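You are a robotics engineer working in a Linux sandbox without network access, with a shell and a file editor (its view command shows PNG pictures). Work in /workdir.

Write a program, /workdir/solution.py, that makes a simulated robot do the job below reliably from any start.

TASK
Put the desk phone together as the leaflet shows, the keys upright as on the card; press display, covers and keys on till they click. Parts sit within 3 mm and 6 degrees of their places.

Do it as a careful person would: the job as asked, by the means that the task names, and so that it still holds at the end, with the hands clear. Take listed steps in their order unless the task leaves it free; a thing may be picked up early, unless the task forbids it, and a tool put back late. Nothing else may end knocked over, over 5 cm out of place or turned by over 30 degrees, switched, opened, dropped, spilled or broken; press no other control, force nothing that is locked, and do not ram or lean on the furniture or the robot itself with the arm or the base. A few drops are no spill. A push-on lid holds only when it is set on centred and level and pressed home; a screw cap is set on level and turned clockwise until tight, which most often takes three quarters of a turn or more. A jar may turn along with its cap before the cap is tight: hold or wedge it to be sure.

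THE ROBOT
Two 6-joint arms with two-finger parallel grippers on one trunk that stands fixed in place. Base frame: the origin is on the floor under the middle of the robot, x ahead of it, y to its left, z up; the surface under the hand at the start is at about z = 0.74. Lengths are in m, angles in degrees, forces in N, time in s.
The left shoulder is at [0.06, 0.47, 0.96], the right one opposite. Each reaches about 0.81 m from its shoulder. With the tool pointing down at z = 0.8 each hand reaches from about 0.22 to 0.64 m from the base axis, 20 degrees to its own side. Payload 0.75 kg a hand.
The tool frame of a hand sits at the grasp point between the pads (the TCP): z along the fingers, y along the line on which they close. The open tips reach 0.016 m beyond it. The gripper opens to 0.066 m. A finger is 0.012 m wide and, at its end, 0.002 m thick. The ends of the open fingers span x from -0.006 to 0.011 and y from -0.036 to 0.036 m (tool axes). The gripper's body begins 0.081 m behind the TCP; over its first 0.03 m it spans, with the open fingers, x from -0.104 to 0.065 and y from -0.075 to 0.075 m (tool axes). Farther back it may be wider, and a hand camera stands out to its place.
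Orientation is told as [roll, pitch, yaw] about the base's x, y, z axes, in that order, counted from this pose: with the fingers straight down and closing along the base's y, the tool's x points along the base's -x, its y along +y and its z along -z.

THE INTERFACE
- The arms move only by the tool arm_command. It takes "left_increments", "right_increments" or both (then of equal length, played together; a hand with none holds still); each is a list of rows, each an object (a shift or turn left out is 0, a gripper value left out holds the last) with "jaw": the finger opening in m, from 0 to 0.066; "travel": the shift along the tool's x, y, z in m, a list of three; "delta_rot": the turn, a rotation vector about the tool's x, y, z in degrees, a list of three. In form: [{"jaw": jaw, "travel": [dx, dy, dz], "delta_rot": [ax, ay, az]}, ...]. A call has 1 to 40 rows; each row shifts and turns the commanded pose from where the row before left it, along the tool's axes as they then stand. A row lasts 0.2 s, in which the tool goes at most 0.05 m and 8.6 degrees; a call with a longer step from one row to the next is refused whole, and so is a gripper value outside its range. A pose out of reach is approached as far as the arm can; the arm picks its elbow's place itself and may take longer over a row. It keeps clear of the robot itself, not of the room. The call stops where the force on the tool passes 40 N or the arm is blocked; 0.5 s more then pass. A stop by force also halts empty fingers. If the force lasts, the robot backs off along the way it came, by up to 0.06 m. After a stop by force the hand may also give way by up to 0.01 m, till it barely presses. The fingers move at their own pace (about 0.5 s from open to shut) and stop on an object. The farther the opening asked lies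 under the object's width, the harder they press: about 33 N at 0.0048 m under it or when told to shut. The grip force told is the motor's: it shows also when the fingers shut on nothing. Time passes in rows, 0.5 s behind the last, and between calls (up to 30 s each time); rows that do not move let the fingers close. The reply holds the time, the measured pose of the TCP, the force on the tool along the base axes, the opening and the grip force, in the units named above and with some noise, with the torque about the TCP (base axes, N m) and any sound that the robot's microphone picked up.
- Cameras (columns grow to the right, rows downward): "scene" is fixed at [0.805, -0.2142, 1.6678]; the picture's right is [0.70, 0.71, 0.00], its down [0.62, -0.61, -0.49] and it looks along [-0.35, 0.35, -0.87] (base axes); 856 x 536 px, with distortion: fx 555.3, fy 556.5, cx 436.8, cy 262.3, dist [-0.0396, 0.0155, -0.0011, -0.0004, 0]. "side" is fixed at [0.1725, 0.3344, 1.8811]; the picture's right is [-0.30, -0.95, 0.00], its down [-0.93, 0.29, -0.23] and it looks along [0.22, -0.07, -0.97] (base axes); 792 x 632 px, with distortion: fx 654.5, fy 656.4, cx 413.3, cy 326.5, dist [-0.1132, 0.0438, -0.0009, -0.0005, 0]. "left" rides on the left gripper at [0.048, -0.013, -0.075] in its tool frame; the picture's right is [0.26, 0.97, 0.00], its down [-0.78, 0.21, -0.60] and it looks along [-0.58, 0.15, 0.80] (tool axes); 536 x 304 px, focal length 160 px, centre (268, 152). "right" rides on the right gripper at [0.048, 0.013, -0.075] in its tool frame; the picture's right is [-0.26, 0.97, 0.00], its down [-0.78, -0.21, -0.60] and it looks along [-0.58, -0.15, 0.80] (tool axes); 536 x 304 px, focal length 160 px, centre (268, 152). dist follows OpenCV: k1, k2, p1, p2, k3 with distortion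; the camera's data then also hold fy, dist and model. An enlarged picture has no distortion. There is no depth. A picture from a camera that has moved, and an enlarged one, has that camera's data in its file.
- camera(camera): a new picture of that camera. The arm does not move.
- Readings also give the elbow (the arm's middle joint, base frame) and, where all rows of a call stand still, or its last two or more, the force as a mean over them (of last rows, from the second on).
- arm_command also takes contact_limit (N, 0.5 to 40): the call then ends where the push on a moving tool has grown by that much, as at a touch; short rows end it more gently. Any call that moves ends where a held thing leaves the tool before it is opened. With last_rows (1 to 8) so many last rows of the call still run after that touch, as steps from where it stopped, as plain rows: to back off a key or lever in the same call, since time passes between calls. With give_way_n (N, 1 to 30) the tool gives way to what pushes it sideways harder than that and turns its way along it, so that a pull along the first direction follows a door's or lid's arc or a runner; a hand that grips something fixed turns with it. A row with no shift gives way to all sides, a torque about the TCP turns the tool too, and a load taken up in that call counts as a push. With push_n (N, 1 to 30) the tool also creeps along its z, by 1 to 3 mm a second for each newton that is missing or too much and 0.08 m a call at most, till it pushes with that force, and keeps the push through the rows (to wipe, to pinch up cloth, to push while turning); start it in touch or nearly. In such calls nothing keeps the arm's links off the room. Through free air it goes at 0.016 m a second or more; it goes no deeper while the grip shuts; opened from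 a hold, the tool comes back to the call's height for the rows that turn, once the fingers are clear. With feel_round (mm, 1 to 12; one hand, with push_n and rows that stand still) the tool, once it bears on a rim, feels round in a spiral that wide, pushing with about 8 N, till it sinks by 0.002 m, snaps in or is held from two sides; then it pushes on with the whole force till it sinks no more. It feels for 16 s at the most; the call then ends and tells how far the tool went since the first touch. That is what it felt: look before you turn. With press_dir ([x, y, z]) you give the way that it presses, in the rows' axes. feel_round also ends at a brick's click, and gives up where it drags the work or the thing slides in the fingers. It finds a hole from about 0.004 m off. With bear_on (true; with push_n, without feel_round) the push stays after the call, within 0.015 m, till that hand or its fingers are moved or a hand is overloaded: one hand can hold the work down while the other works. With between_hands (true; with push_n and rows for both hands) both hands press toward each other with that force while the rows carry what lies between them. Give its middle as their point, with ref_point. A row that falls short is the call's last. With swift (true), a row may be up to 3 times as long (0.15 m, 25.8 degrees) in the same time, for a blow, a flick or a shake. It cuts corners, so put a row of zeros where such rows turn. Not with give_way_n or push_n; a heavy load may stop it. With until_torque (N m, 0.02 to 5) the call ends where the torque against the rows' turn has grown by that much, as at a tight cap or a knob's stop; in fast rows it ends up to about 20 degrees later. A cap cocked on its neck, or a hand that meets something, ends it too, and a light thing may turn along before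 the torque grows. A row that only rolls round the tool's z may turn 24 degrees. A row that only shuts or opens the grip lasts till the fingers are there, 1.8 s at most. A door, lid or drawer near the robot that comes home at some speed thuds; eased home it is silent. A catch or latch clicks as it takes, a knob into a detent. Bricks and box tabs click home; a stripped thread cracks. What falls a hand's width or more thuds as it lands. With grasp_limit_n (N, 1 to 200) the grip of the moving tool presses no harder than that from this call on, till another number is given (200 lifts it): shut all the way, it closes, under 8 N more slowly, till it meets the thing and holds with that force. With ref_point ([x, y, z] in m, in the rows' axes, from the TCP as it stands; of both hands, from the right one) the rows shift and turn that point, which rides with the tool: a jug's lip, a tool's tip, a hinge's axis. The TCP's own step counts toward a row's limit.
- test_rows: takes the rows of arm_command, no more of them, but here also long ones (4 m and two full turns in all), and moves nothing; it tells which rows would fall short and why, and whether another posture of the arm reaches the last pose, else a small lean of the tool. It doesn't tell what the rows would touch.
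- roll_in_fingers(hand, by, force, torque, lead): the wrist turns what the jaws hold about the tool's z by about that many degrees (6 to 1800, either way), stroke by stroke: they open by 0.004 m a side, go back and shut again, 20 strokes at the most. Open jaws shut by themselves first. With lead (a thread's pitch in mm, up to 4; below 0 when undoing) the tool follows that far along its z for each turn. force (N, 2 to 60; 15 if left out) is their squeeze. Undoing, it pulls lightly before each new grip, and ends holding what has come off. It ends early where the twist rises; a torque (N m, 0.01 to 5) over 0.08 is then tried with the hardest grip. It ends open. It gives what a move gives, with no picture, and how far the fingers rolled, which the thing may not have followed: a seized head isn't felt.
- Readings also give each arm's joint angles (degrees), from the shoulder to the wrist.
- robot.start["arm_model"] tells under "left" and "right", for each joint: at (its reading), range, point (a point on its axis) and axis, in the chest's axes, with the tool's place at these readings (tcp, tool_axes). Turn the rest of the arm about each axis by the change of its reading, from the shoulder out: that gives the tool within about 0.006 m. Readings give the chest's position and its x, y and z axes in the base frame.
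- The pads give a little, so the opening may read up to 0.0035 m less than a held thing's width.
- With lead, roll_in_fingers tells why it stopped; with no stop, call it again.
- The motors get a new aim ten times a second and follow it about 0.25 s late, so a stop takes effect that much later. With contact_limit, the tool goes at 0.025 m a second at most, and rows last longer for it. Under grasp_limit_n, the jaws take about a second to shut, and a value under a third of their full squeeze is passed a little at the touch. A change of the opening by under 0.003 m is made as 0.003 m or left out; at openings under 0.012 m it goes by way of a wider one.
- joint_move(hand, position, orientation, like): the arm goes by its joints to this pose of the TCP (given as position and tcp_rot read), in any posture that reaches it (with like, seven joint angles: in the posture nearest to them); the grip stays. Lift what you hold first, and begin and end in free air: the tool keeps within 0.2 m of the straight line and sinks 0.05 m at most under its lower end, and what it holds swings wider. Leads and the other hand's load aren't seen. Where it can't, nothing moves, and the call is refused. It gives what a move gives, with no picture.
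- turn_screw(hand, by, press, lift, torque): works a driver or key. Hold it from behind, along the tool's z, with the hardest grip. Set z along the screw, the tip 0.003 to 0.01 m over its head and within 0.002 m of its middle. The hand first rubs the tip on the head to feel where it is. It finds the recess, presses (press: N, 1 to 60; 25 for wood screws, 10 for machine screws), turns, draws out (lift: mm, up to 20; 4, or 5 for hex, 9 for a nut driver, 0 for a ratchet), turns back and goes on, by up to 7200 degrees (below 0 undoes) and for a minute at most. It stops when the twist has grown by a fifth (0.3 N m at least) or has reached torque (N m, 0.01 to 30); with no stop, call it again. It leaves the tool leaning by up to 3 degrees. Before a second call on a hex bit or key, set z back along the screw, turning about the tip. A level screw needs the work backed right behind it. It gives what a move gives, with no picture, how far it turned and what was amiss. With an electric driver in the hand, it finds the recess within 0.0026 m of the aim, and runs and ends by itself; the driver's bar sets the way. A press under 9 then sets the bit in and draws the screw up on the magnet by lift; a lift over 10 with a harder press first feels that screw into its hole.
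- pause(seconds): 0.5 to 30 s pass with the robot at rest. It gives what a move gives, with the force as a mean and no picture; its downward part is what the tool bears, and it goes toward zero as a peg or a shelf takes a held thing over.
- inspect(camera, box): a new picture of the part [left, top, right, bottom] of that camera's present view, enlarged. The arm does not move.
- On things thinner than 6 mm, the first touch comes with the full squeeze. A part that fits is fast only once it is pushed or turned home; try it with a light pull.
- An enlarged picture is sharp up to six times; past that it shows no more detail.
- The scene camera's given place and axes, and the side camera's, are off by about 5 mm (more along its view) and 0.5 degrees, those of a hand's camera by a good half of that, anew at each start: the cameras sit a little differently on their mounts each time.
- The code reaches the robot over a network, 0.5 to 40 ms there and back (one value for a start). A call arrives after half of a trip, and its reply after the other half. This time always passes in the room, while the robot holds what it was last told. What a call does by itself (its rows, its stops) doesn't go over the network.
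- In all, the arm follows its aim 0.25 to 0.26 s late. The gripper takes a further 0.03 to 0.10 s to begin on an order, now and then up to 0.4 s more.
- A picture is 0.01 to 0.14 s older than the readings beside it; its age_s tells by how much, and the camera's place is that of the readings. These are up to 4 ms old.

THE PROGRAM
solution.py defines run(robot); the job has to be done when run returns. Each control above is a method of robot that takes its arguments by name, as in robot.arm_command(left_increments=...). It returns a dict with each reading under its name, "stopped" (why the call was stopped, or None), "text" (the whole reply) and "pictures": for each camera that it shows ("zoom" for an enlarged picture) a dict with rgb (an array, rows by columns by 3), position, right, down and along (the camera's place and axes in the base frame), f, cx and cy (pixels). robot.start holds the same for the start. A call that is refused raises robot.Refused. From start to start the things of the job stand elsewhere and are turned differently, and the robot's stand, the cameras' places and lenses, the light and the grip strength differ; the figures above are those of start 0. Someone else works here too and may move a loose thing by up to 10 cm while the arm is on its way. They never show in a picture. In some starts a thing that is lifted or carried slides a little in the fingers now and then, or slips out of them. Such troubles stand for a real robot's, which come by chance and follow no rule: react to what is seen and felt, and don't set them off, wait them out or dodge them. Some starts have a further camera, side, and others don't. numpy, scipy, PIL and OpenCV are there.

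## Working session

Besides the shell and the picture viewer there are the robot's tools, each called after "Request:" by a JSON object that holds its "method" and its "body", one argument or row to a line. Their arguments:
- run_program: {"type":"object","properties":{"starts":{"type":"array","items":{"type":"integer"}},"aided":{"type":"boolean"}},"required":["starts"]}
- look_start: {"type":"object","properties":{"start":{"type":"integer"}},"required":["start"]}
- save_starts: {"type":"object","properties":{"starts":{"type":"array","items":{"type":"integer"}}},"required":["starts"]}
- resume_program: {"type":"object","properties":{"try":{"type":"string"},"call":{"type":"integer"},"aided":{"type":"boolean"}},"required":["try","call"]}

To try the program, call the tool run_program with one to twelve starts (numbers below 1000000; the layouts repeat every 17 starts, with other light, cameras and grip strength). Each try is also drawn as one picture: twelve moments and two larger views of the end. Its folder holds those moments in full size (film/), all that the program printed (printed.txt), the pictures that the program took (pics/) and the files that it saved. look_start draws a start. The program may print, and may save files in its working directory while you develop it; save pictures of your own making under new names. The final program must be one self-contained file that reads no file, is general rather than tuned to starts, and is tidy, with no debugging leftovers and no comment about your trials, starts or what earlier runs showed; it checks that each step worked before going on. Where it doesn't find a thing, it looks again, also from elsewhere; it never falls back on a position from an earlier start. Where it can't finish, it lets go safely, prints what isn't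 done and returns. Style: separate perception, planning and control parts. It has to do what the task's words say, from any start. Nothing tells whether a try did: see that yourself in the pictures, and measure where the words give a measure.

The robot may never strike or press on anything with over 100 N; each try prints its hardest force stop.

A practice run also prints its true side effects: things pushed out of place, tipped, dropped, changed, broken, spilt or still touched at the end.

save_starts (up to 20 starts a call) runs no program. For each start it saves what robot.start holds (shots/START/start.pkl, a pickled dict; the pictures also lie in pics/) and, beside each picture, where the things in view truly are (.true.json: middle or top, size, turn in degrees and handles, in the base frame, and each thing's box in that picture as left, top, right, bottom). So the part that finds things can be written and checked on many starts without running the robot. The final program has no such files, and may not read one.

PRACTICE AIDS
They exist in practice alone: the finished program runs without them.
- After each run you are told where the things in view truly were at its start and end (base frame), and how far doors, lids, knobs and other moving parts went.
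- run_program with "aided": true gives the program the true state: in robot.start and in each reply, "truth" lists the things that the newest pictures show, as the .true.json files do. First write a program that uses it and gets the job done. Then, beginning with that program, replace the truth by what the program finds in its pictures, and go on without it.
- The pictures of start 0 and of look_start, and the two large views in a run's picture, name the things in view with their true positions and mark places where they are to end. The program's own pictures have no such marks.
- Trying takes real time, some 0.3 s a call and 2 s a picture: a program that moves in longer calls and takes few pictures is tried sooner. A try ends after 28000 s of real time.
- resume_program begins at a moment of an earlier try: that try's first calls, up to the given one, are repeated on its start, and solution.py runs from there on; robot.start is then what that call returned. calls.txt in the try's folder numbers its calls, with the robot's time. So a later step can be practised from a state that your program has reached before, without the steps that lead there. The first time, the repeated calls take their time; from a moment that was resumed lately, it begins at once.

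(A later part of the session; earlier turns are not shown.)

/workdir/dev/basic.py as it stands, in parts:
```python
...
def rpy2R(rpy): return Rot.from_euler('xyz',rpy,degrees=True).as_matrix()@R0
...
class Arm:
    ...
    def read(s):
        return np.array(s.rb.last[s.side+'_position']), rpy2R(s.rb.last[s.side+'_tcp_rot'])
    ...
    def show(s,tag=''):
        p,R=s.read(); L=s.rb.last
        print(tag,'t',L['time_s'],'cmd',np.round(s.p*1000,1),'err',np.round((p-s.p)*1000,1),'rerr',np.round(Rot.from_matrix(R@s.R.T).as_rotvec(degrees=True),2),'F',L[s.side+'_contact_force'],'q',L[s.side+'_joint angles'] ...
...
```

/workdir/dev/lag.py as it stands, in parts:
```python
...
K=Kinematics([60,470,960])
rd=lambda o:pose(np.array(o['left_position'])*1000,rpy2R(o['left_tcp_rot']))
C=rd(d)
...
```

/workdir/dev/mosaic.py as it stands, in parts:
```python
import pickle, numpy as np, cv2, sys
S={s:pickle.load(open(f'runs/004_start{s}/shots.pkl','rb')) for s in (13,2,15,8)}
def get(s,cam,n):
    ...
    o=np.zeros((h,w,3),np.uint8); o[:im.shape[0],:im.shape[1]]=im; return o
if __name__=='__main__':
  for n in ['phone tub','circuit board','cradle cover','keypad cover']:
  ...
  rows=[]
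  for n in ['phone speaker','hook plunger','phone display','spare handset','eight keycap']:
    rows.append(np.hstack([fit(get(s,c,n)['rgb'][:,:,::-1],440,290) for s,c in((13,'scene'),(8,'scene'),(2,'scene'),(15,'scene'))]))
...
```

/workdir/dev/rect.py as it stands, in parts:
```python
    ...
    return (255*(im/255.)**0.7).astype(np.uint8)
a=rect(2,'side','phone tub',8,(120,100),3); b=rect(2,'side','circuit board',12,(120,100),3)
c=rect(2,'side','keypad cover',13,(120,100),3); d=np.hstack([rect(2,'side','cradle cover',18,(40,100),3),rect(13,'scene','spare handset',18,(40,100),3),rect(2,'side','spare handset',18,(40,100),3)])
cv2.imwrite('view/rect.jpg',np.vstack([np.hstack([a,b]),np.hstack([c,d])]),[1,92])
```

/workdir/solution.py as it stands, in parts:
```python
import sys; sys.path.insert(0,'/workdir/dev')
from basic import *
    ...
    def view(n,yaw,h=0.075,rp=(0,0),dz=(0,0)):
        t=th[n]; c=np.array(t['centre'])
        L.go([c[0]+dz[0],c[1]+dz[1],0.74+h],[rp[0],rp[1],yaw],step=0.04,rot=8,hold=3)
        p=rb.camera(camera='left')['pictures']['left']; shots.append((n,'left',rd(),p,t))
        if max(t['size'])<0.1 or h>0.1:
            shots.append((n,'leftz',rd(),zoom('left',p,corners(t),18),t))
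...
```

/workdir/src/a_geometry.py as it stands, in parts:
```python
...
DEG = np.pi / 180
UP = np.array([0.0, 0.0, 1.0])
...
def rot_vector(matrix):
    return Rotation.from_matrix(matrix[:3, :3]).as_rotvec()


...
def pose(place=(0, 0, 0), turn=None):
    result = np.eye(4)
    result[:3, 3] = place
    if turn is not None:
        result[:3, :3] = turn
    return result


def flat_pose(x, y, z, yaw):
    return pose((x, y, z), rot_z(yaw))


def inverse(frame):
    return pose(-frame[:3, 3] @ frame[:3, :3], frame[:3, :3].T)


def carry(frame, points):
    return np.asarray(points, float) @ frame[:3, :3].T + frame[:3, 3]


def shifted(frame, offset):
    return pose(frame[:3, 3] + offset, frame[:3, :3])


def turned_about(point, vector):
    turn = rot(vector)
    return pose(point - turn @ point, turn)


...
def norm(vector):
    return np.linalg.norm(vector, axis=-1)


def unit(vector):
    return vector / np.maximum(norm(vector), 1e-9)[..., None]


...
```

View /workdir/view/g.jpg

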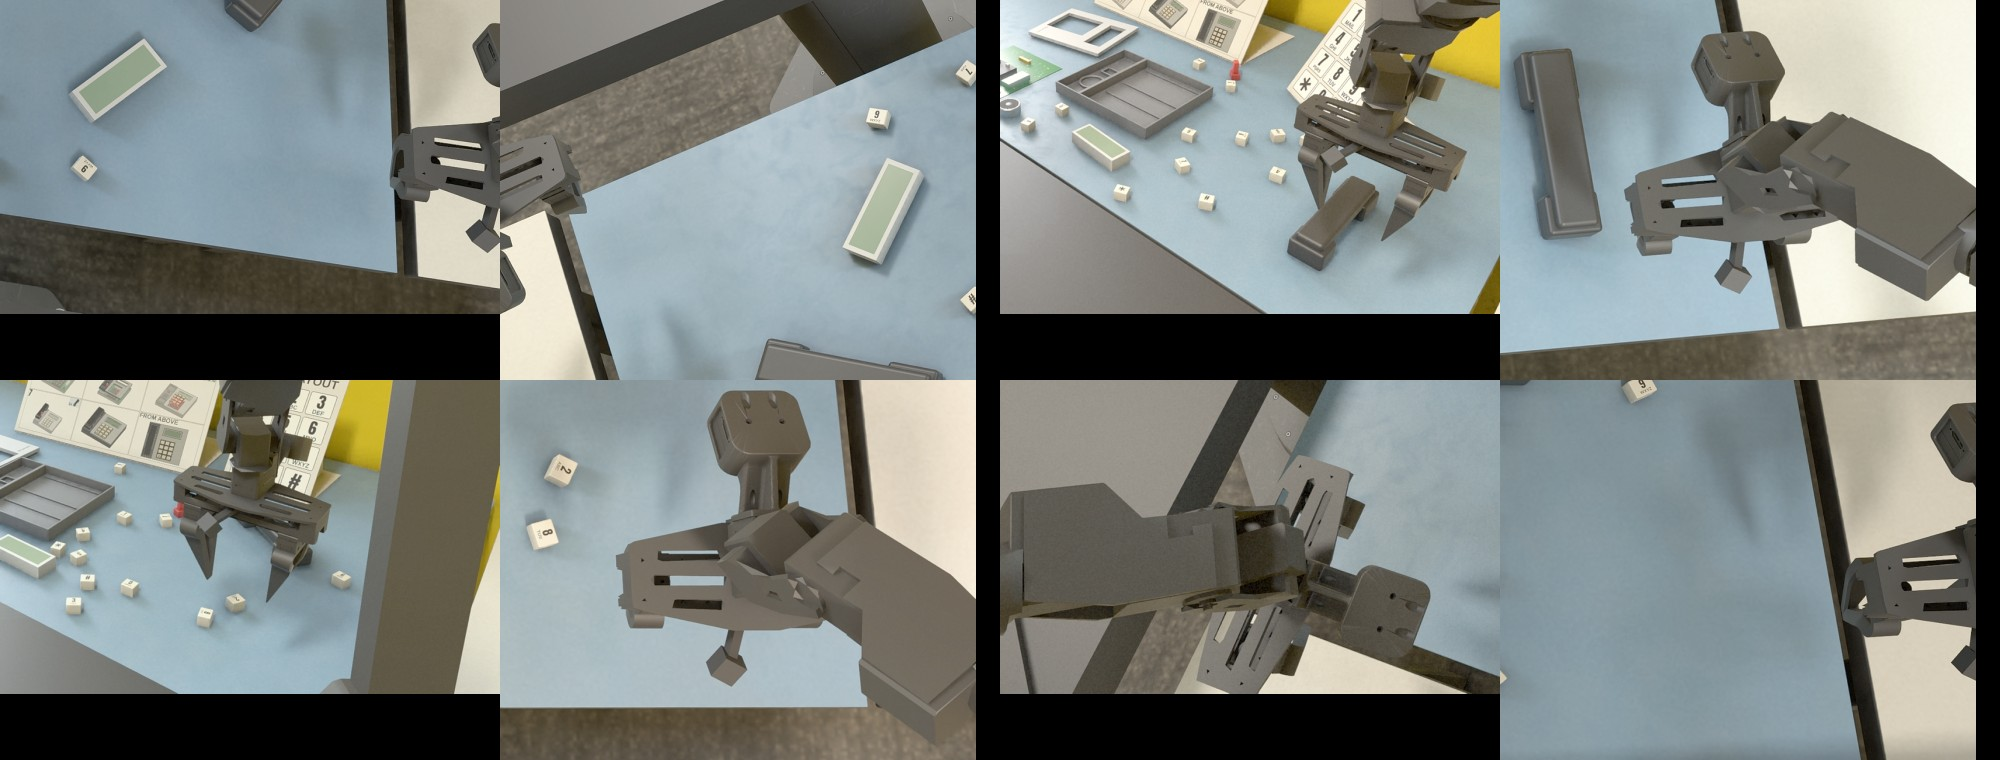

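```bash
cd /workdir; cat > src/b_shapes.py <<'EOF'


# ======================================================================================
# Part models: solids for what hides what, edges for what a picture shows
# ======================================================================================

@dataclass
class Solid:
    """A box or an upright cylinder with softened edges; hollows are cut out of it."""
    low: np.ndarray
    high: np.ndarray
    soft: float = 0.0
    circular: bool = False
    hollows: tuple = ()
    foot: float = 1.0  # how much its lowest edges count in a fit
    weight: float = 1.0

    def crossing(self, origin, rays):
        """Where each ray enters and leaves the outer body, as shares of its length."""
        rays = np.where(np.abs(rays) < 1e-9, 1e-9, rays)
        a, b = (self.low - origin) / rays, (self.high - origin) / rays
        enter, leave = np.minimum(a, b).max(1), np.maximum(a, b).min(1)
        if self.circular:
            offset = origin[..., :2] - (self.low + self.high)[:2] / 2
            radius = (self.high[0] - self.low[0]) / 2
            square = (rays[:, :2] ** 2).sum(1)
            middle = -(rays[:, :2] * offset).sum(1) / square
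            spread = middle**2 - ((offset**2).sum(-1) - radius**2) / square
            half = np.where(spread > 0, np.sqrt(np.abs(spread)), -1.0)
            enter, leave = np.maximum(enter, middle - half), np.minimum(leave, middle + half)
        return enter, leave

    def hides(self, eye, points):
        rays = points - eye
        enter, leave = self.crossing(eye, rays)
        enter, leave = np.maximum(enter, 0), np.minimum(leave, 1)
        hidden = enter < leave
        for hollow in self.hollows:
            a, b = hollow.crossing(eye, rays)
            hidden &= (a > enter + 1e-6) | (b < leave - 1e-6)
        return hidden


def box(size, z, at=(0, 0), **more):
    half = np.array(size) / 2
    return Solid(np.append(np.subtract(at, half), z[0]), np.append(np.add(at, half), z[1]), **more)


def cylinder(diameter, z, at=(0, 0), **more):
    return box((diameter, diameter), z, at, circular=True, **more)


def outline(solid, spacing):
    """Points round a solid's plan, with their outward normals and the side they lie on."""
    middle, half = (solid.low + solid.high)[:2] / 2, (solid.high - solid.low)[:2] / 2
    if solid.circular:
        angle = np.linspace(0, 2 * np.pi, int(round(2 * np.pi * half[0] / spacing / 4)) * 4, False)
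        normals = np.c_[np.cos(angle), np.sin(angle)]
        return middle + half[0] * normals, normals
    points, normals = [], []
    for axis, sign in itertools.product((0, 1), (-1, 1)):
        length = max(half[1 - axis] - solid.soft - 0.4, 0.3)
        share = spread_over(2 * length, spacing)
        normal = np.zeros((len(share), 2))
        normal[:, axis] = sign
        point = middle + normal * half
        point[:, 1 - axis] += length * (2 * share - 1)
        points.append(point)
        normals.append(normal)
    return np.vstack(points), np.vstack(normals)


def spread_over(length, spacing):
    count = max(int(round(length / spacing)), 3)
    return (np.arange(count) + 0.5) / count


class Shape:
    """A part: its solids, and samples of its edges and of the outlines printed on it.

    Each sample has a place, the normals of the two faces that meet there, the radius they
    are softened by, and a weight. A print has the same normal twice.
    """

    def __init__(self, solids, prints=(), spacing=2.5):
        self.solids = solids
        rows = []

        def add(points, along, first, second, soft, weight):
            columns = [np.broadcast_to(v, points.shape) for v in (points, along, first, second)]
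            if weight > 0:
                rows.append(np.c_[(*columns, np.full((len(points), 2), (soft, weight)))])

        def ring(solid, z, facing, outward, soft, weight):
            points, normals = outline(solid, spacing)
            points, normals = np.c_[points, np.full(len(points), z)], np.c_[normals, 0 * points[:, 0]]
            second = outward * normals if outward else facing * UP
            add(points, np.cross(normals, UP), facing * UP, second, soft, weight)

        for solid in solids:
            (x0, y0, z0), (x1, y1, z1) = solid.low, solid.high
            ring(solid, z1, 1, 1, solid.soft, solid.weight)
            ring(solid, z0, -1, 1, solid.soft, solid.weight * solid.foot)
            clear = z1 - z0 - 2 * solid.soft - 0.8
            if not solid.circular and clear > 2:
                heights = z0 + solid.soft + 0.4 + clear * spread_over(clear, spacing)
                for (x, nx), (y, ny) in itertools.product(((x0, -1), (x1, 1)), ((y0, -1), (y1, 1))):
                    points = np.c_[np.full((len(heights), 2), (x, y)), heights]
                    add(points, UP, (nx, 0, 0), (0, ny, 0), solid.soft, solid.weight)
            for hollow in solid.hollows:
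                weight = solid.weight * hollow.weight
                ring(hollow, z1, 1, -1, hollow.soft, weight)
                if hollow.low[2] <= z0:
                    ring(hollow, z0, -1, -1, hollow.soft, weight * hollow.foot)
        for mark in prints:
            ring(mark, mark.high[2], 1, 0, 0.0, mark.weight)
        table = np.vstack(rows)
        self.points, self.along, self.first, self.second = (table[:, i:i + 3] for i in (0, 3, 6, 9))
        self.soft, self.weight = table[:, 12], table[:, 13]
        self.low = np.min([s.low for s in solids], 0)
        self.high = np.max([s.high for s in solids], 0)
        self.middle = (self.low + self.high) / 2
        self.corners = np.array(list(itertools.product(*zip(self.low, self.high))))

    def hides(self, eye, points):
        hidden = np.zeros(len(points), bool)
        for solid in self.solids:
            hidden |= solid.hides(eye, points)
        return hidden

    def edges_from(self, eye):
        """Where each edge sample appears from an eye, a point just off it, and its weight.

        A softened edge shows where the sight line grazes it, or midway if both faces show.
        """
        sight = unit(eye - self.points)
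        a, b = (sight * self.first).sum(1), (sight * self.second).sum(1)
        ridge = self.first + self.second
        grazed = unit(np.cross(self.along, sight))
        grazed *= np.sign((grazed * ridge).sum(1))[:, None]
        both = np.minimum(a, b) > 0.02
        normal = np.where(both[:, None], unit(ridge), grazed)
        points = self.points + self.soft[:, None] * (normal - ridge)
        weight = self.weight * (np.maximum(a, b) > 0.08) * np.where(both & (self.soft > 0), 0.35, 1)
        return points, self.points + 0.15 * ridge, weight
EOF
cat > src/d_fit.py <<'EOF'


# ======================================================================================
# Perception
# ======================================================================================

class View:
    """A picture without distortion, and its camera's pose in the frame that fits work in."""

    def __init__(self, picture, camera=None):
        self.rgb = picture["rgb"]
        self.f, self.centre = picture["f"], np.array([picture["cx"], picture["cy"]]) - 0.5
        self.size = np.array(self.rgb.shape[1::-1])
        self.camera = camera_pose(picture) if camera is None else camera
        self.covered = np.zeros(self.rgb.shape[:2], bool)
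        self._tones = {}

    @property
    def eye(self):
        return self.camera[:3, 3]

    def pixels(self, points):
        local = (points - self.eye) @ self.camera[:3, :3]
        return self.f * local[..., :2] / np.maximum(local[..., 2:], 1e-3) + self.centre

    def rays(self, pixels):
        flat = (np.asarray(pixels, float) - self.centre) / self.f
        return np.concatenate([flat, np.ones_like(flat[..., :1])], -1) @ self.camera[:3, :3].T

    def on_level(self, pixels, z):
        rays = self.rays(pixels)
        return self.eye + rays * ((z - self.eye[2]) / np.minimum(rays[..., 2:], -1e-3))

    def shows(self, pixels, margin=2):
        inside = ((pixels >= margin) & (pixels <= self.size - 1 - margin)).all(-1)
        column, row = np.moveaxis(np.clip(pixels, 0, self.size - 1).round().astype(int), -1, 0)
        return inside & ~self.covered[row, column]

    def tones(self, blur):
        """The picture on a scale where a step means the same in light and in shade."""
        if blur not in self._tones:
            smooth = cv2.GaussianBlur(self.rgb.astype(np.float32), (0, 0), blur)
            self._tones[blur] = np.log(smooth + np.float32(40))
        return self._tones[blur]


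def camera_pose(picture):
    axes = np.array([picture["right"], picture["down"], picture["along"]], float).T
    return pose(1000 * np.array(picture["position"]), Rotation.from_matrix(axes).as_matrix())


def sample(image, pixels):
    pixels = np.asarray(pixels, np.float32)
    return cv2.remap(image, pixels[..., 0], pixels[..., 1], cv2.INTER_LINEAR,
                     borderMode=cv2.BORDER_REPLICATE)


def visible_edges(view, bodies, screens=()):
    """Edge samples of (shape, pose) bodies that neither they nor the screens hide."""
    found = []
    for number, (shape, frame) in enumerate(bodies):
        points, probes, weight = shape.edges_from(carry(inverse(frame), view.eye))
        points, probes = carry(frame, points), carry(frame, probes)
        keep = np.flatnonzero((weight > 0) & view.shows(view.pixels(points)))
        for other, place in (*bodies, *screens):
            back = inverse(place)
            keep = keep[~other.hides(carry(back, view.eye), carry(back, probes[keep]))]
        found.append((points[keep], shape.along[keep] @ frame[:3, :3].T, weight[keep],
                      np.c_[np.full(len(keep), number), keep]))
    return [np.concatenate(column) for column in zip(*found)]


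def across_edges(view, points, along):
    """Pixels of edge samples, and unit steps along and across the edge in the picture."""
    pixels = view.pixels(points)
    tangent = unit(view.pixels(points + 0.2 * along) - pixels)
    return pixels, tangent, tangent[:, ::-1] * (1, -1)


def steps_across(view, pixels, tangent, normal, reach):
    """The four clearest colour steps across each sample: their offsets and strengths."""
    stride = 0.5 if reach <= 4 else 1.0
    offsets = np.arange(-reach - 2 * stride, reach + 2.1 * stride, stride)
    line = pixels[:, None] + offsets[None, :, None] * normal[:, None]
    tones = view.tones(0.8 if reach <= 8 else 1.3)
    profile = sum(sample(tones, line + k * tangent[:, None]) for k in (-3, -1.5, 0, 1.5, 3)) / 5
    slope = norm(profile[:, 2:] - profile[:, :-2]) / (2 * stride)
    before, here, after = slope[:, :-2], slope[:, 1:-1], slope[:, 2:]
    peak = np.where((here > before) & (here >= after) & view.shows(line[:, 2:-2], 1), here, 0)
    best = np.argsort(-peak, 1)[:, :4]
    before, here, after, peak = (np.take_along_axis(v, best, 1) for v in (before, here, after, peak))
    fine = 0.5 * (before - after) / np.minimum(before - 2 * here + after, -1e-9)
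    strength = peak**2 / (peak**2 + 0.05**2) * (0.25 + 0.75 * peak / (peak.max(1, keepdims=True) + 1e-9))
    return offsets[2:-2][best] + np.clip(fine, -0.5, 0.5) * stride, strength


def nearest_step(offsets, strength, moved, sigma):
    """Residual to the step that each sample most likely belongs to, and the trust in it."""
    miss = offsets - moved[:, None]
    like = strength * np.exp(-0.5 * (miss / sigma) ** 2)
    total = like.sum(1)
    return (like * miss).sum(1) / (total + 1e-9), total / (total + 0.15)


def pixel_slopes(view, points, normal, pivot):
    """How far a sample moves across its edge for a shift, and for a turn about the pivot."""
    local = (points - view.eye) @ view.camera[:3, :3]
    slope = np.c_[normal, -(normal * local[:, :2]).sum(1) / local[:, 2]] * (view.f / local[:, 2:])
    slope = slope @ view.camera[:3, :3].T
    return np.c_[slope, np.cross(points - pivot, slope)]
EOF
cat > dev/geofit.py <<'EOF'
import sys; sys.path[:0]=['/workdir/dev']
exec(''.join(open('/workdir/src/'+f).read() for f in('a_geometry.py','b_shapes.py','d_fit.py')))
import pickle, glob
np.set_printoptions(precision=2,suppress=True,linewidth=220)
def tub(P):
    return Shape([box((210,180),(P['z0'],24),soft=P['r'],foot=.5,hollows=(box((P['lx1']-(-105+P['wall']),180-2*P['wall']),(P['floor'],25),((P['lx1']-105+P['wall'])/2,0),soft=P['r']),box((105-P['wall']-P['rx0'],180-2*P['wall']),(P['floor'],25),((105-P['wall']+P['rx0'])/2,0),soft=P['r']))),
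      *[box((P['ribl'],P['ribw']),(P['floor'],P['ribz']),(P['ribx'],P['rib%d'%i]),foot=.5) for i in range(4)],
      cylinder(P['ro'],(P['floor'],P['rz']),(P['cx'],P['ry']),foot=.5,hollows=(cylinder(P['ri'],(0,20),(P['cx'],P['ry']),foot=.5),)),
      box((P['fox'],P['foy']),(P['floor'],P['fz']),(P['cx'],P['fy']),foot=.5,hollows=(box((P['fix'],P['fiy']),(0,20),(P['cx'],P['fy']),foot=.5),))])
def board(P):
    return Shape([box((145,173),(0,P['t']),foot=.3),box((P['bw'],P['bl']),(P['t'],P['bz']),(P['bx'],P['by']),soft=P['br'],foot=.5),
      *[box((P['sw'],P['sl']),(P['bz'],P['sz']),(P['sx']+P['px']*i,P['sy']+P['py']*j),soft=P['sr'],foot=.5) for i in(-1,0,1) for j in(-1.5,-.5,.5,1.5)],
      box((P['hw'],P['hl']),(P['t'],P['hz']),(P['hx'],P['hy']),soft=P['hr'],foot=.5),box((P['cw'],P['cl']),(P['t'],P['cz']),(P['cx'],P['cy']),soft=P['cr'],foot=.5),box((P['iw'],P['iw']),(P['t'],P['iz']),(P['ix'],P['iy']),foot=.5)])
def kcover(P):
    return Shape([box((152,180),(P['z0'],13),soft=P['r'],foot=.5,hollows=(box((P['dw'],P['dl']),(0,14),(P['dx'],P['dy']),soft=P['r']),box((P['kw'],P['kl']),(0,14),(P['kx'],P['ky']),soft=P['r'])))])
def cradle(P):
    return Shape([box((58,180),(P['z0'],18),soft=P['r'],foot=.5,hollows=(box((P['aw'],P['al']),(P['pz'],19),(0,P['ay']),soft=P['r']),box((P['aw'],P['bl']),(P['pz'],19),(0,P['by']),soft=P['r']),box((P['hw'],P['hl']),(0,19),(0,P['hy']),soft=P['r'])))],
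       [box((P['gw'],P['gl']),(18,18),(0,P['gy']-P['gp']*i)) for i in range(8)])
def display(P): return Shape([box((96,P['l']),(0,P['h']),soft=P['r'],foot=.5)],[box((P['gw'],P['gl']),(0,P['gz']))],1.5)
def plunger(P): return Shape([box((22,P['l']),(0,P['h']),soft=P['r'],foot=.5),box((P['sw'],P['sl']),(P['h'],P['sz']),soft=P['sr'],foot=.3)],(),1)
def speaker(P): return Shape([cylinder(38,(0,P['h']),soft=P['r'],foot=.5)],[cylinder(P['d'],(0,P['dz'])),cylinder(P['e'],(0,P['dz']))],1.5)
def key(P): return Shape([box((19,P['l']),(0,P['h']),soft=P['r'],foot=.5)],(),.8)
def handset(P): return Shape([box((P['w'],P['al']),(0,P['h']),(0,82-P['al']/2),soft=P['r'],foot=.5),box((P['w'],P['bl']),(0,P['h']),(0,-82+P['bl']/2),soft=P['r'],foot=.5),box((P['hw'],P['hl']),(P['hz0'],P['hz']),(0,P['hy']),soft=P['hr'],foot=.5)])
M={'phone tub':(tub,dict(z0=1.5,r=.5,wall=2.5,floor=4,lx1=-49.5,rx0=-44.5,ribl=130,ribw=4,ribz=7,ribx=29,rib0=72,rib1=9.5,rib2=-34.5,rib3=-77.5,ro=46,ri=39.2,rz=9,cx=-76,ry=-30,fox=28,foy=22,fix=23.2,fiy=17.2,fz=9,fy=18)),
 'circuit board':(board,dict(t=1.6,bw=78,bl=92,bz=13.6,bx=-13,by=-31.5,br=.5,sw=7,sl=5,sz=22.6,sx=-13,sy=-31.5,px=26,py=23,sr=.8,hw=30,hl=7,hz=8.6,hx=0,hy=55,hr=.8,cw=22,cl=50,cz=15,cx=51,cy=-10,cr=.5,iw=14,iz=3.6,ix=51,iy=-58)),
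 'keypad cover':(kcover,dict(z0=5,r=.8,dw=99,dl=39,dx=0,dy=55,kw=80,kl=94,kx=-12.5,ky=-31.5)),
 'cradle cover':(cradle,dict(z0=5,r=.8,aw=48,al=50,ay=58.5,pz=9,bl=38,by=-63.7,hw=18,hl=12,hy=20,gw=36,gl=2.2,gy=-2,gp=5)),
 'phone display':(display,dict(l=36,h=20,r=.8,gw=84,gl=26,gz=20.1)),'hook plunger':(plunger,dict(l=16,h=12,r=.8,sw=14,sl=8,sz=35,sr=1.2)),
 'phone speaker':(speaker,dict(h=16,r=.8,d=33,dz=16.2,e=10.5)),'keycap':(key,dict(l=16,h=15,r=1)),
 'spare handset':(handset,dict(w=46,al=47,bl=36,h=26,r=3,hw=38,hl=158,hz0=20,hz=36,hy=0,hr=4))}
def slide(view,shape,T,rng=25):
    P,A,W,_=visible_edges(view,[(shape,T)])
    if len(P)<20: return T,0
    t=view.tones(1.5); gx=cv2.Sobel(t,-1,1,0)/8; gy=cv2.Sobel(t,-1,0,1)/8
    S=np.dstack([(gx*gx).sum(2),(gx*gy).sum(2),(gy*gy).sum(2)]); S[view.covered]=0
    k=np.linspace(0,len(P)-1,min(len(P),300)).astype(int); P,A,W=P[k],A[k],W[k]
    c=carry(T,shape.middle); best=(-1,T)
    mm=norm(c-view.eye)/view.f
    for r,st,yaws in((rng,max(2.5*mm,rng/16),(-4,-2,0,2,4)),(3*mm+rng/16,mm,(-1,0,1))):
      T0=best[1]; D=T0@inverse(T)
      g=np.arange(-r,r+1e-6,st); d=np.array([[a,b,0] for a in g for b in g])
      for y in yaws:
        Q=turned_about(carry(D,c),UP*y*DEG)@D; p=carry(Q,P); px,tg,n=across_edges(view,p,A@Q[:3,:3].T)
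        s=sample(S,view.pixels(p[None]+d[:,None])); e=s[...,0]*n[:,0]**2+2*s[...,1]*n[:,0]*n[:,1]+s[...,2]*n[:,1]**2
        sc=(e/(e+.04**2))@W/W.sum(); i=sc.argmax()
        if sc[i]>best[0]: best=(sc[i],shifted(Q@T,d[i]))
    return best[1],best[0]
def fit1(view,shape,T,prior,reaches=(14,8,5,3,3)):
    T0=T.copy()
    for reach in reaches:
        P,A,W,_=visible_edges(view,[(shape,T)])
        if len(P)<20: return T,0
        px,tg,n=across_edges(view,P,A); off,st=steps_across(view,px,tg,n,reach); c=carry(T,shape.middle); J=pixel_slopes(view,P,n,c); x=np.zeros(6)
        e0=np.r_[c-carry(T0,shape.middle),rot_vector(T@inverse(T0))]
        for sg in np.geomspace(reach/2,max(reach/5,.7),6):
            r,w=nearest_step(off,st,J@x,sg); w2=w*W/sg**2/4
            x+=np.linalg.solve((J.T*w2)@J+np.diag(1/prior**2),J.T@(w2*r)-(x+e0)/prior**2)
        T=shifted(turned_about(c,x[3:])@T,x[:3])
    return T,(w*W).sum()/W.sum()
def draw(view,bodies,screens=(),k=1):
    im=(255*(view.rgb[:,:,::-1]/255.)**.7).astype(np.uint8).copy()
    im[view.covered]=im[view.covered]//2+np.uint8([60,0,0])
    im=cv2.resize(im,None,fx=k,fy=k,interpolation=cv2.INTER_CUBIC)
    P,A,W,_=visible_edges(view,bodies,screens)
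    for (u,v),w in zip((view.pixels(P)+.5)*k-.5,W): cv2.circle(im,(int(u*8),int(v*8)),6,(0,0,255) if w>.6 else (0,255,255),-1,cv2.LINE_AA,3)
    return im
def grid(ims,n,w,h):
    o=[]
    for im in ims:
        k=min(w/im.shape[1],h/im.shape[0]); im=cv2.resize(im,None,fx=k,fy=k,interpolation=cv2.INTER_AREA); z=np.zeros((h,w,3),np.uint8); z[:im.shape[0],:im.shape[1]]=im[:h,:w]; o.append(z)
    while len(o)%n: o.append(np.zeros_like(o[0]))
    return np.vstack([np.hstack(o[i:i+n]) for i in range(0,len(o),n)])
def bundle(name,obs,P,fixed=(),its=((6,3),(5,2),(4,1.4),(3,1),(3,.8),(3,.8))):
    import builtins
    mk=M[name][0]; keys=[k for k in P if k not in fixed]; P0=dict(P)
    global spread_over
    for reach,sg in its:
        counts=[]; orig=spread_over
        def rec(l,s): v=orig(l,s); counts.append(v); return v
        spread_over=rec; sh=mk(P); pert=[]
        for k in keys:
            it=iter(counts); spread_over=lambda l,s:next(it); Q=dict(P); Q[k]+=1e-3; pert.append(mk(Q))
        spread_over=orig
        H=np.eye(len(keys))/2**2; g=np.array([(P0[k]-P[k])/2**2 for k in keys]); back=[]
        for o in obs:
            v,T=o['v'],o['T']; Pt,A,W,idx=visible_edges(v,[(sh,T)]); idx=idx[:,1]
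            px,tg,n=across_edges(v,Pt,A); off,st=steps_across(v,px,tg,n,reach); c=carry(T,sh.middle); J=pixel_slopes(v,Pt,n,c)
            e=carry(inverse(T),v.eye); b=sh.edges_from(e)[0][idx]
            G=np.stack([(((q.edges_from(e)[0][idx]-b)@T[:3,:3].T)*J[:,:3]).sum(1)/1e-3 if len(q.points)==len(sh.points) else 0*W for q in pert],1)
            r,w=nearest_step(off,st,0*W,sg); w2=w*W/sg**2/4; o['q']=(w*W).sum()/W.sum(); o['rms']=np.sqrt((w2*r*r).sum()/w2.sum())
            e0=np.r_[c-carry(o['T0'],sh.middle),rot_vector(T@inverse(o['T0']))]
            Hpp=(J.T*w2)@J+np.diag(1/o['prior']**2); Hpg=(J.T*w2)@G; gp=J.T@(w2*r)-e0/o['prior']**2; Hi=np.linalg.inv(Hpp)
            H+=(G.T*w2)@G-Hpg.T@Hi@Hpg; g+=G.T@(w2*r)-Hpg.T@Hi@gp; back.append((Hi,Hpg,gp,c))
        d=np.linalg.solve(H,g)
        for k,x in zip(keys,d): P[k]+=x
        for k in P:
            if k in('r','sr','br','hr','cr'): P[k]=max(P[k],.02)
        for o,(Hi,Hpg,gp,c) in zip(obs,back):
            x=Hi@(gp-Hpg@d); o['T']=shifted(turned_about(c,x[3:])@o['T'],x[:3])
    sd=np.sqrt(np.diag(np.linalg.inv(H)))
    print(name,len(obs),'views q %.2f rms %.2f'%(np.mean([o['q'] for o in obs]),np.mean([o['rms'] for o in obs])),' '.join(f'{k}={P[k]:.2f}'+(f'(±{s:.1f})' if s>.12 else '') for k,s in zip(keys,sd)))
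    return P
def truthT(t): return flat_pose(t['centre'][0]*1000,t['centre'][1]*1000,740,t['yaw']*DEG)
if __name__=='__main__':
    out={}
    for name,(mk,P) in M.items():
        if len(sys.argv)>1 and not any(a in name for a in sys.argv[1:]): continue
        obs=[]; sh=mk(P)
        for s in (13,2,15,8):
            for cam,n,t,z in pickle.load(open(f'runs/004_start{s}/shots.pkl','rb')):
                if name in n:
                    v=View(z); T,sc=slide(v,sh,truthT(t),18); prior=np.array([6,6,6,.01,.01,.02])
                    T2,q=fit1(v,sh,T,prior)
                    if q>.3: obs.append(dict(v=v,T=T2,T0=T,prior=prior))
        P=bundle(name,obs,dict(P)); out[name]=P
        cv2.imwrite('view/fit_'+name.replace(' ','_')+'.jpg',grid([draw(o['v'],[(mk(P),o['T'])]) for o in obs[:6]],3,640,440),[1,92])
    pickle.dump(out,open('dev/dims.pkl','wb'))
EOF
time python3 dev/geofit.py
```

```text
phone tub 8 views q 0.69 rms 0.60 z0=2.43 r=0.02(±0.1) wall=2.36 floor=4.00(±2.0) lx1=-49.99 rx0=-44.37 ribl=130.42(±0.1) ribw=4.45 ribz=6.66 ribx=29.21 rib0=73.95 rib1=10.64 rib2=-33.62 rib3=-76.90 ro=46.53 ri=38.75 rz=9.82 cx=-76.21 ry=-29.79 fox=28.50 foy=22.67(±0.1) fix=23.23(±0.2) fiy=17.25(±0.1) fz=10.45 fy=18.51
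circuit board 8 views q 0.81 rms 0.46 t=0.56 bw=76.94(±0.2) bl=90.98(±0.2) bz=14.04(±0.2) bx=-12.21 by=-31.95 br=0.02(±0.5) sw=8.28(±0.2) sl=5.09(±0.1) sz=22.46 sx=-12.18 sy=-31.97 px=25.94 py=22.98 sr=1.53(±0.3) hw=30.34(±0.4) hl=7.50(±0.3) hz=8.20(±0.2) hx=-0.15 hy=54.88 hr=2.03(±0.7) cw=21.82(±0.3) cl=49.67(±0.3) cz=13.02(±0.2) cx=51.71 cy=-10.02 cr=0.39(±0.6) iw=13.89 iz=3.05 ix=51.80 iy=-57.89
keypad cover 8 views q 0.84 rms 0.36 z0=5.14 r=0.75(±0.2) dw=99.21(±0.1) dl=39.07 dx=0.02 dy=55.10 kw=80.53(±0.1) kl=93.89 kx=-12.18 ky=-31.77
cradle cover 8 views q 0.80 rms 0.31 z0=4.29 r=1.63 aw=47.20 al=49.52 ay=58.11 pz=9.00(±2.0) bl=37.45 by=-63.98 hw=16.73(±0.2) hl=11.66(±0.2) hy=19.97 gw=35.63 gl=2.19 gy=-2.35 gp=5.00
phone display 7 views q 0.84 rms 0.32 l=36.07 h=19.90 r=1.06 gw=85.82 gl=27.00 gz=20.23
hook plunger 7 views q 0.70 rms 0.56 l=15.87 h=11.77 r=0.91 sw=14.08(±0.1) sl=8.81 sz=34.98(±0.1) sr=1.58(±0.3)
phone speaker 7 views q 0.76 rms 0.29 h=17.27(±0.1) r=1.65(±0.1) d=32.81 dz=17.32 e=10.55
keycap 14 views q 0.77 rms 0.50 l=16.03 h=14.93 r=0.92
spare handset 6 views q 0.71 rms 0.57 w=46.74(±0.2) al=47.22(±0.1) bl=36.64(±0.3) h=25.41(±0.3) r=5.08(±0.5) hw=36.15(±0.2) hl=156.52(±0.2) hz0=19.13(±0.3) hz=34.12(±0.3) hy=0.44 hr=3.23(±0.5)
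real	0m52.894s
user	0m47.193s
sys	0m8.175s
```

```bash
cd /workdir; python3 -c "
import cv2,numpy as np
a=cv2.imread('view/fit_phone_tub.jpg')[:440]; b=cv2.imread('view/fit_circuit_board.jpg')[:440]; c=cv2.imread('view/fit_spare_handset.jpg')[:440]
cv2.imwrite('view/t.jpg',np.vstack([a,b,c]),[1,92])"
```

```text
(no output)
```

View /workdir/view/t.jpg

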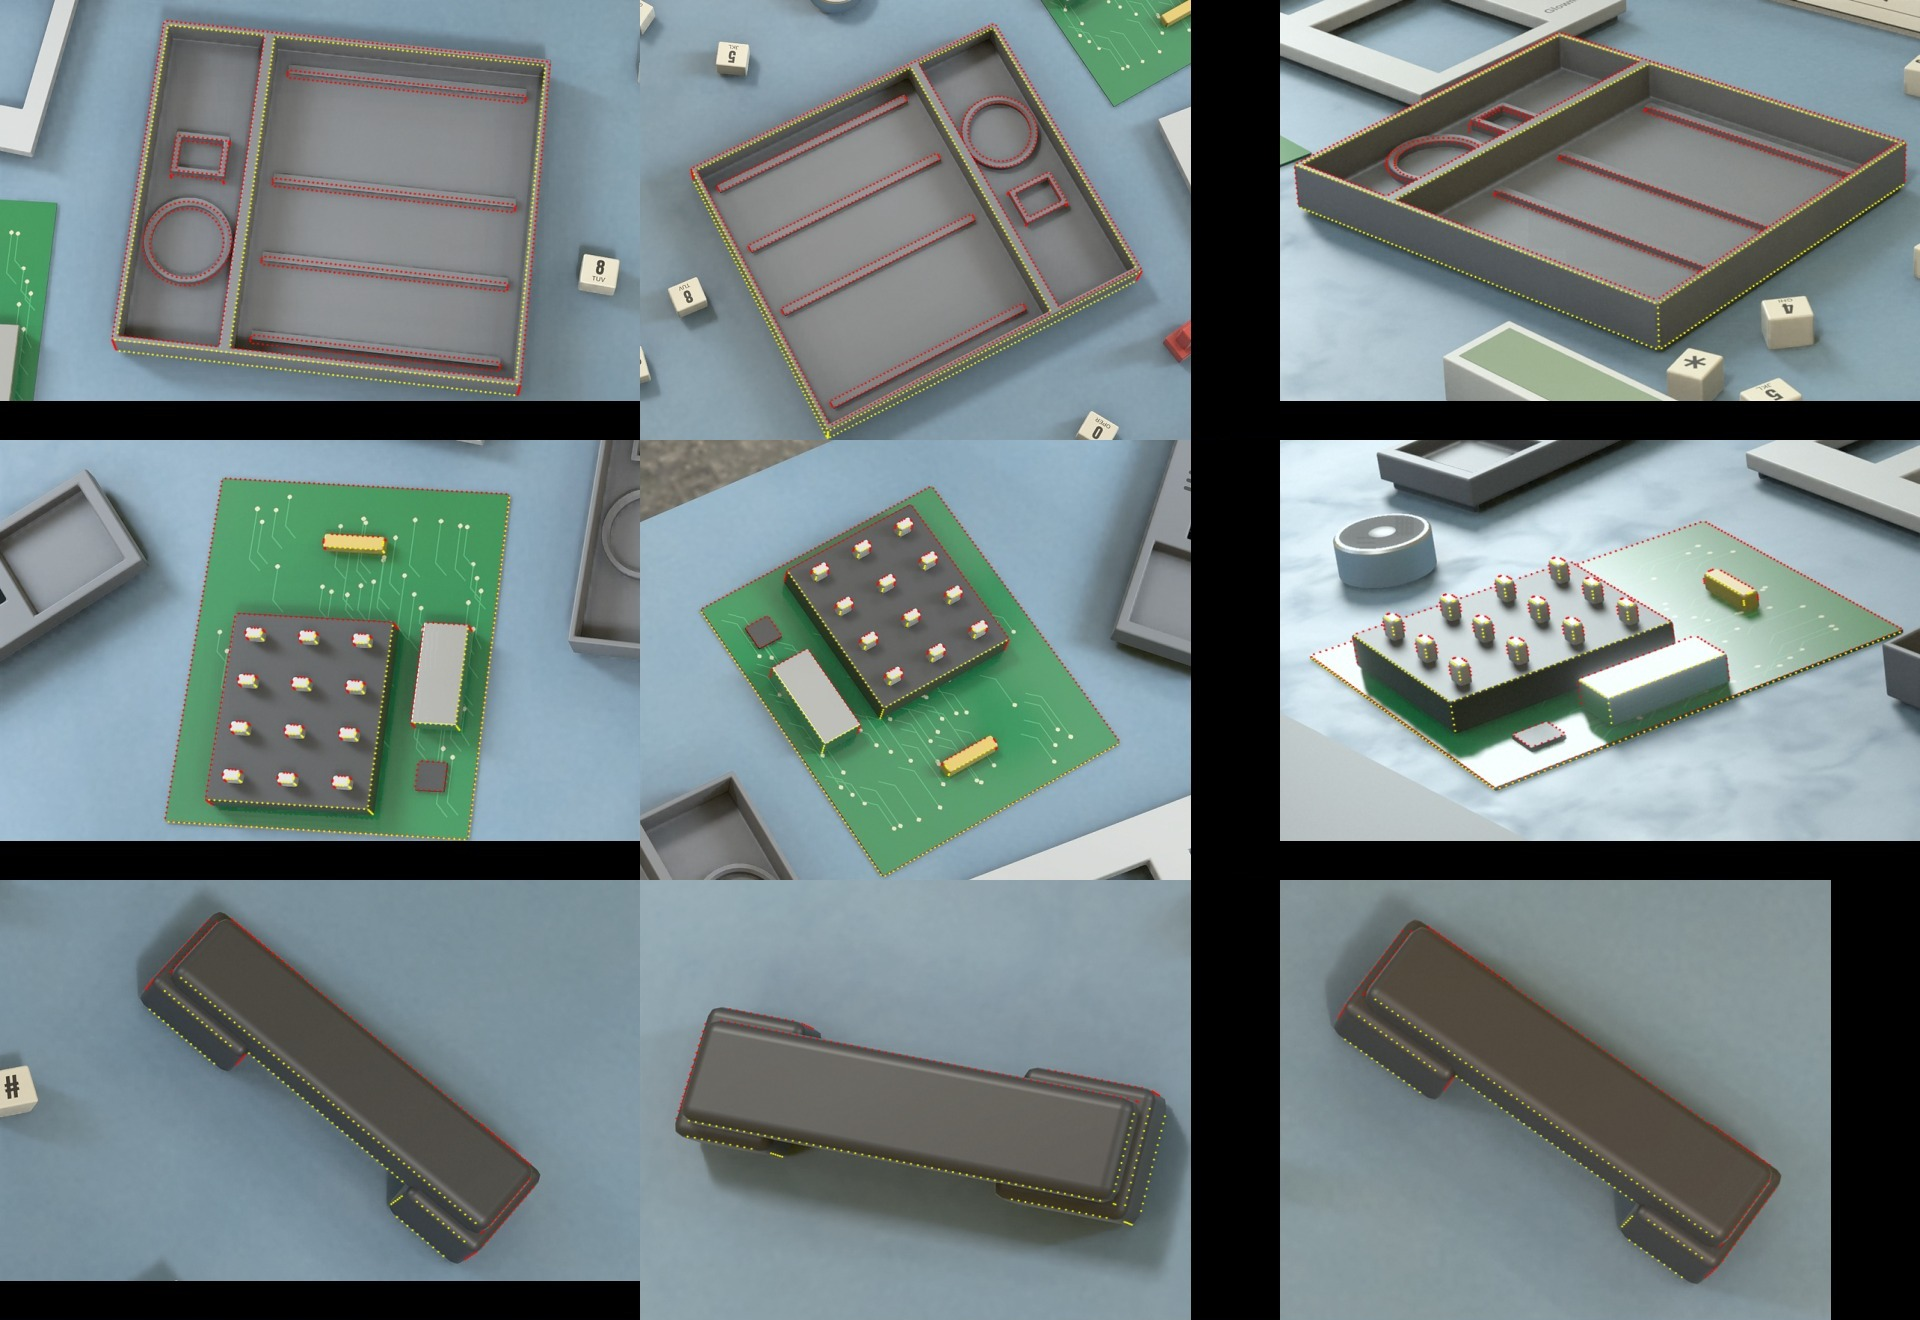

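```bash
cd /workdir; cat > dev/m4.py <<'EOF'
import sys; sys.path[:0]=['/workdir/dev']
from geofit import *
from basic import rpy2R
acc={'left':[],'right':[]}
for st in (13,2,8,4):
    for n,c,rd,p,t in pickle.load(open(f'runs/005_start{st}/shots.pkl','rb')):
        side=c.rstrip('z')
        if side in acc:
            T=pose(1000*np.array(rd[side+'_position']),rpy2R(rd[side+'_tcp_rot'])); M_=inverse(T)@camera_pose(p); acc[side].append(M_)
for s,v in acc.items():
    v=np.array(v); print(s,v.mean(0)[:3].round(4).tolist(),v.std(0)[:3,3])
S=pickle.load(open('runs/005_start4/shots.pkl','rb'))
f=[s for s in S if s[0]=='finger']; z=[s for s in S if s[0]=='fingerz']
g=lambda im:(255*(im[:,:,::-1]/255.)**0.5).astype(np.uint8)
im=np.vstack([np.hstack([cv2.resize(g(a[i][3]['rgb']),None,fx=1.8,fy=1.8,interpolation=cv2.INTER_CUBIC) for a in(f,z)]) for i in(0,2,3)])
cv2.imwrite('view/t.jpg',im,[1,92]); print(im.shape,[ (z[0][3][k]) for k in('f','cx','cy')])
EOF
python3 dev/m4.py
```

```text
left [[0.2571, -0.7757, -0.5763, 47.809], [0.9664, 0.2063, 0.1535, -12.9237], [-0.0002, -0.5964, 0.8027, -75.3222]] [0.69 0.76 0.22]
right [[-0.2547, -0.7762, -0.5768, 48.2353], [0.967, -0.2047, -0.1516, 12.959], [-0.0004, -0.5964, 0.8027, -74.6875]] [0.22 0.19 0.14]
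(1641, 1930, 3) [535.7, 268.0, 242.4]
```

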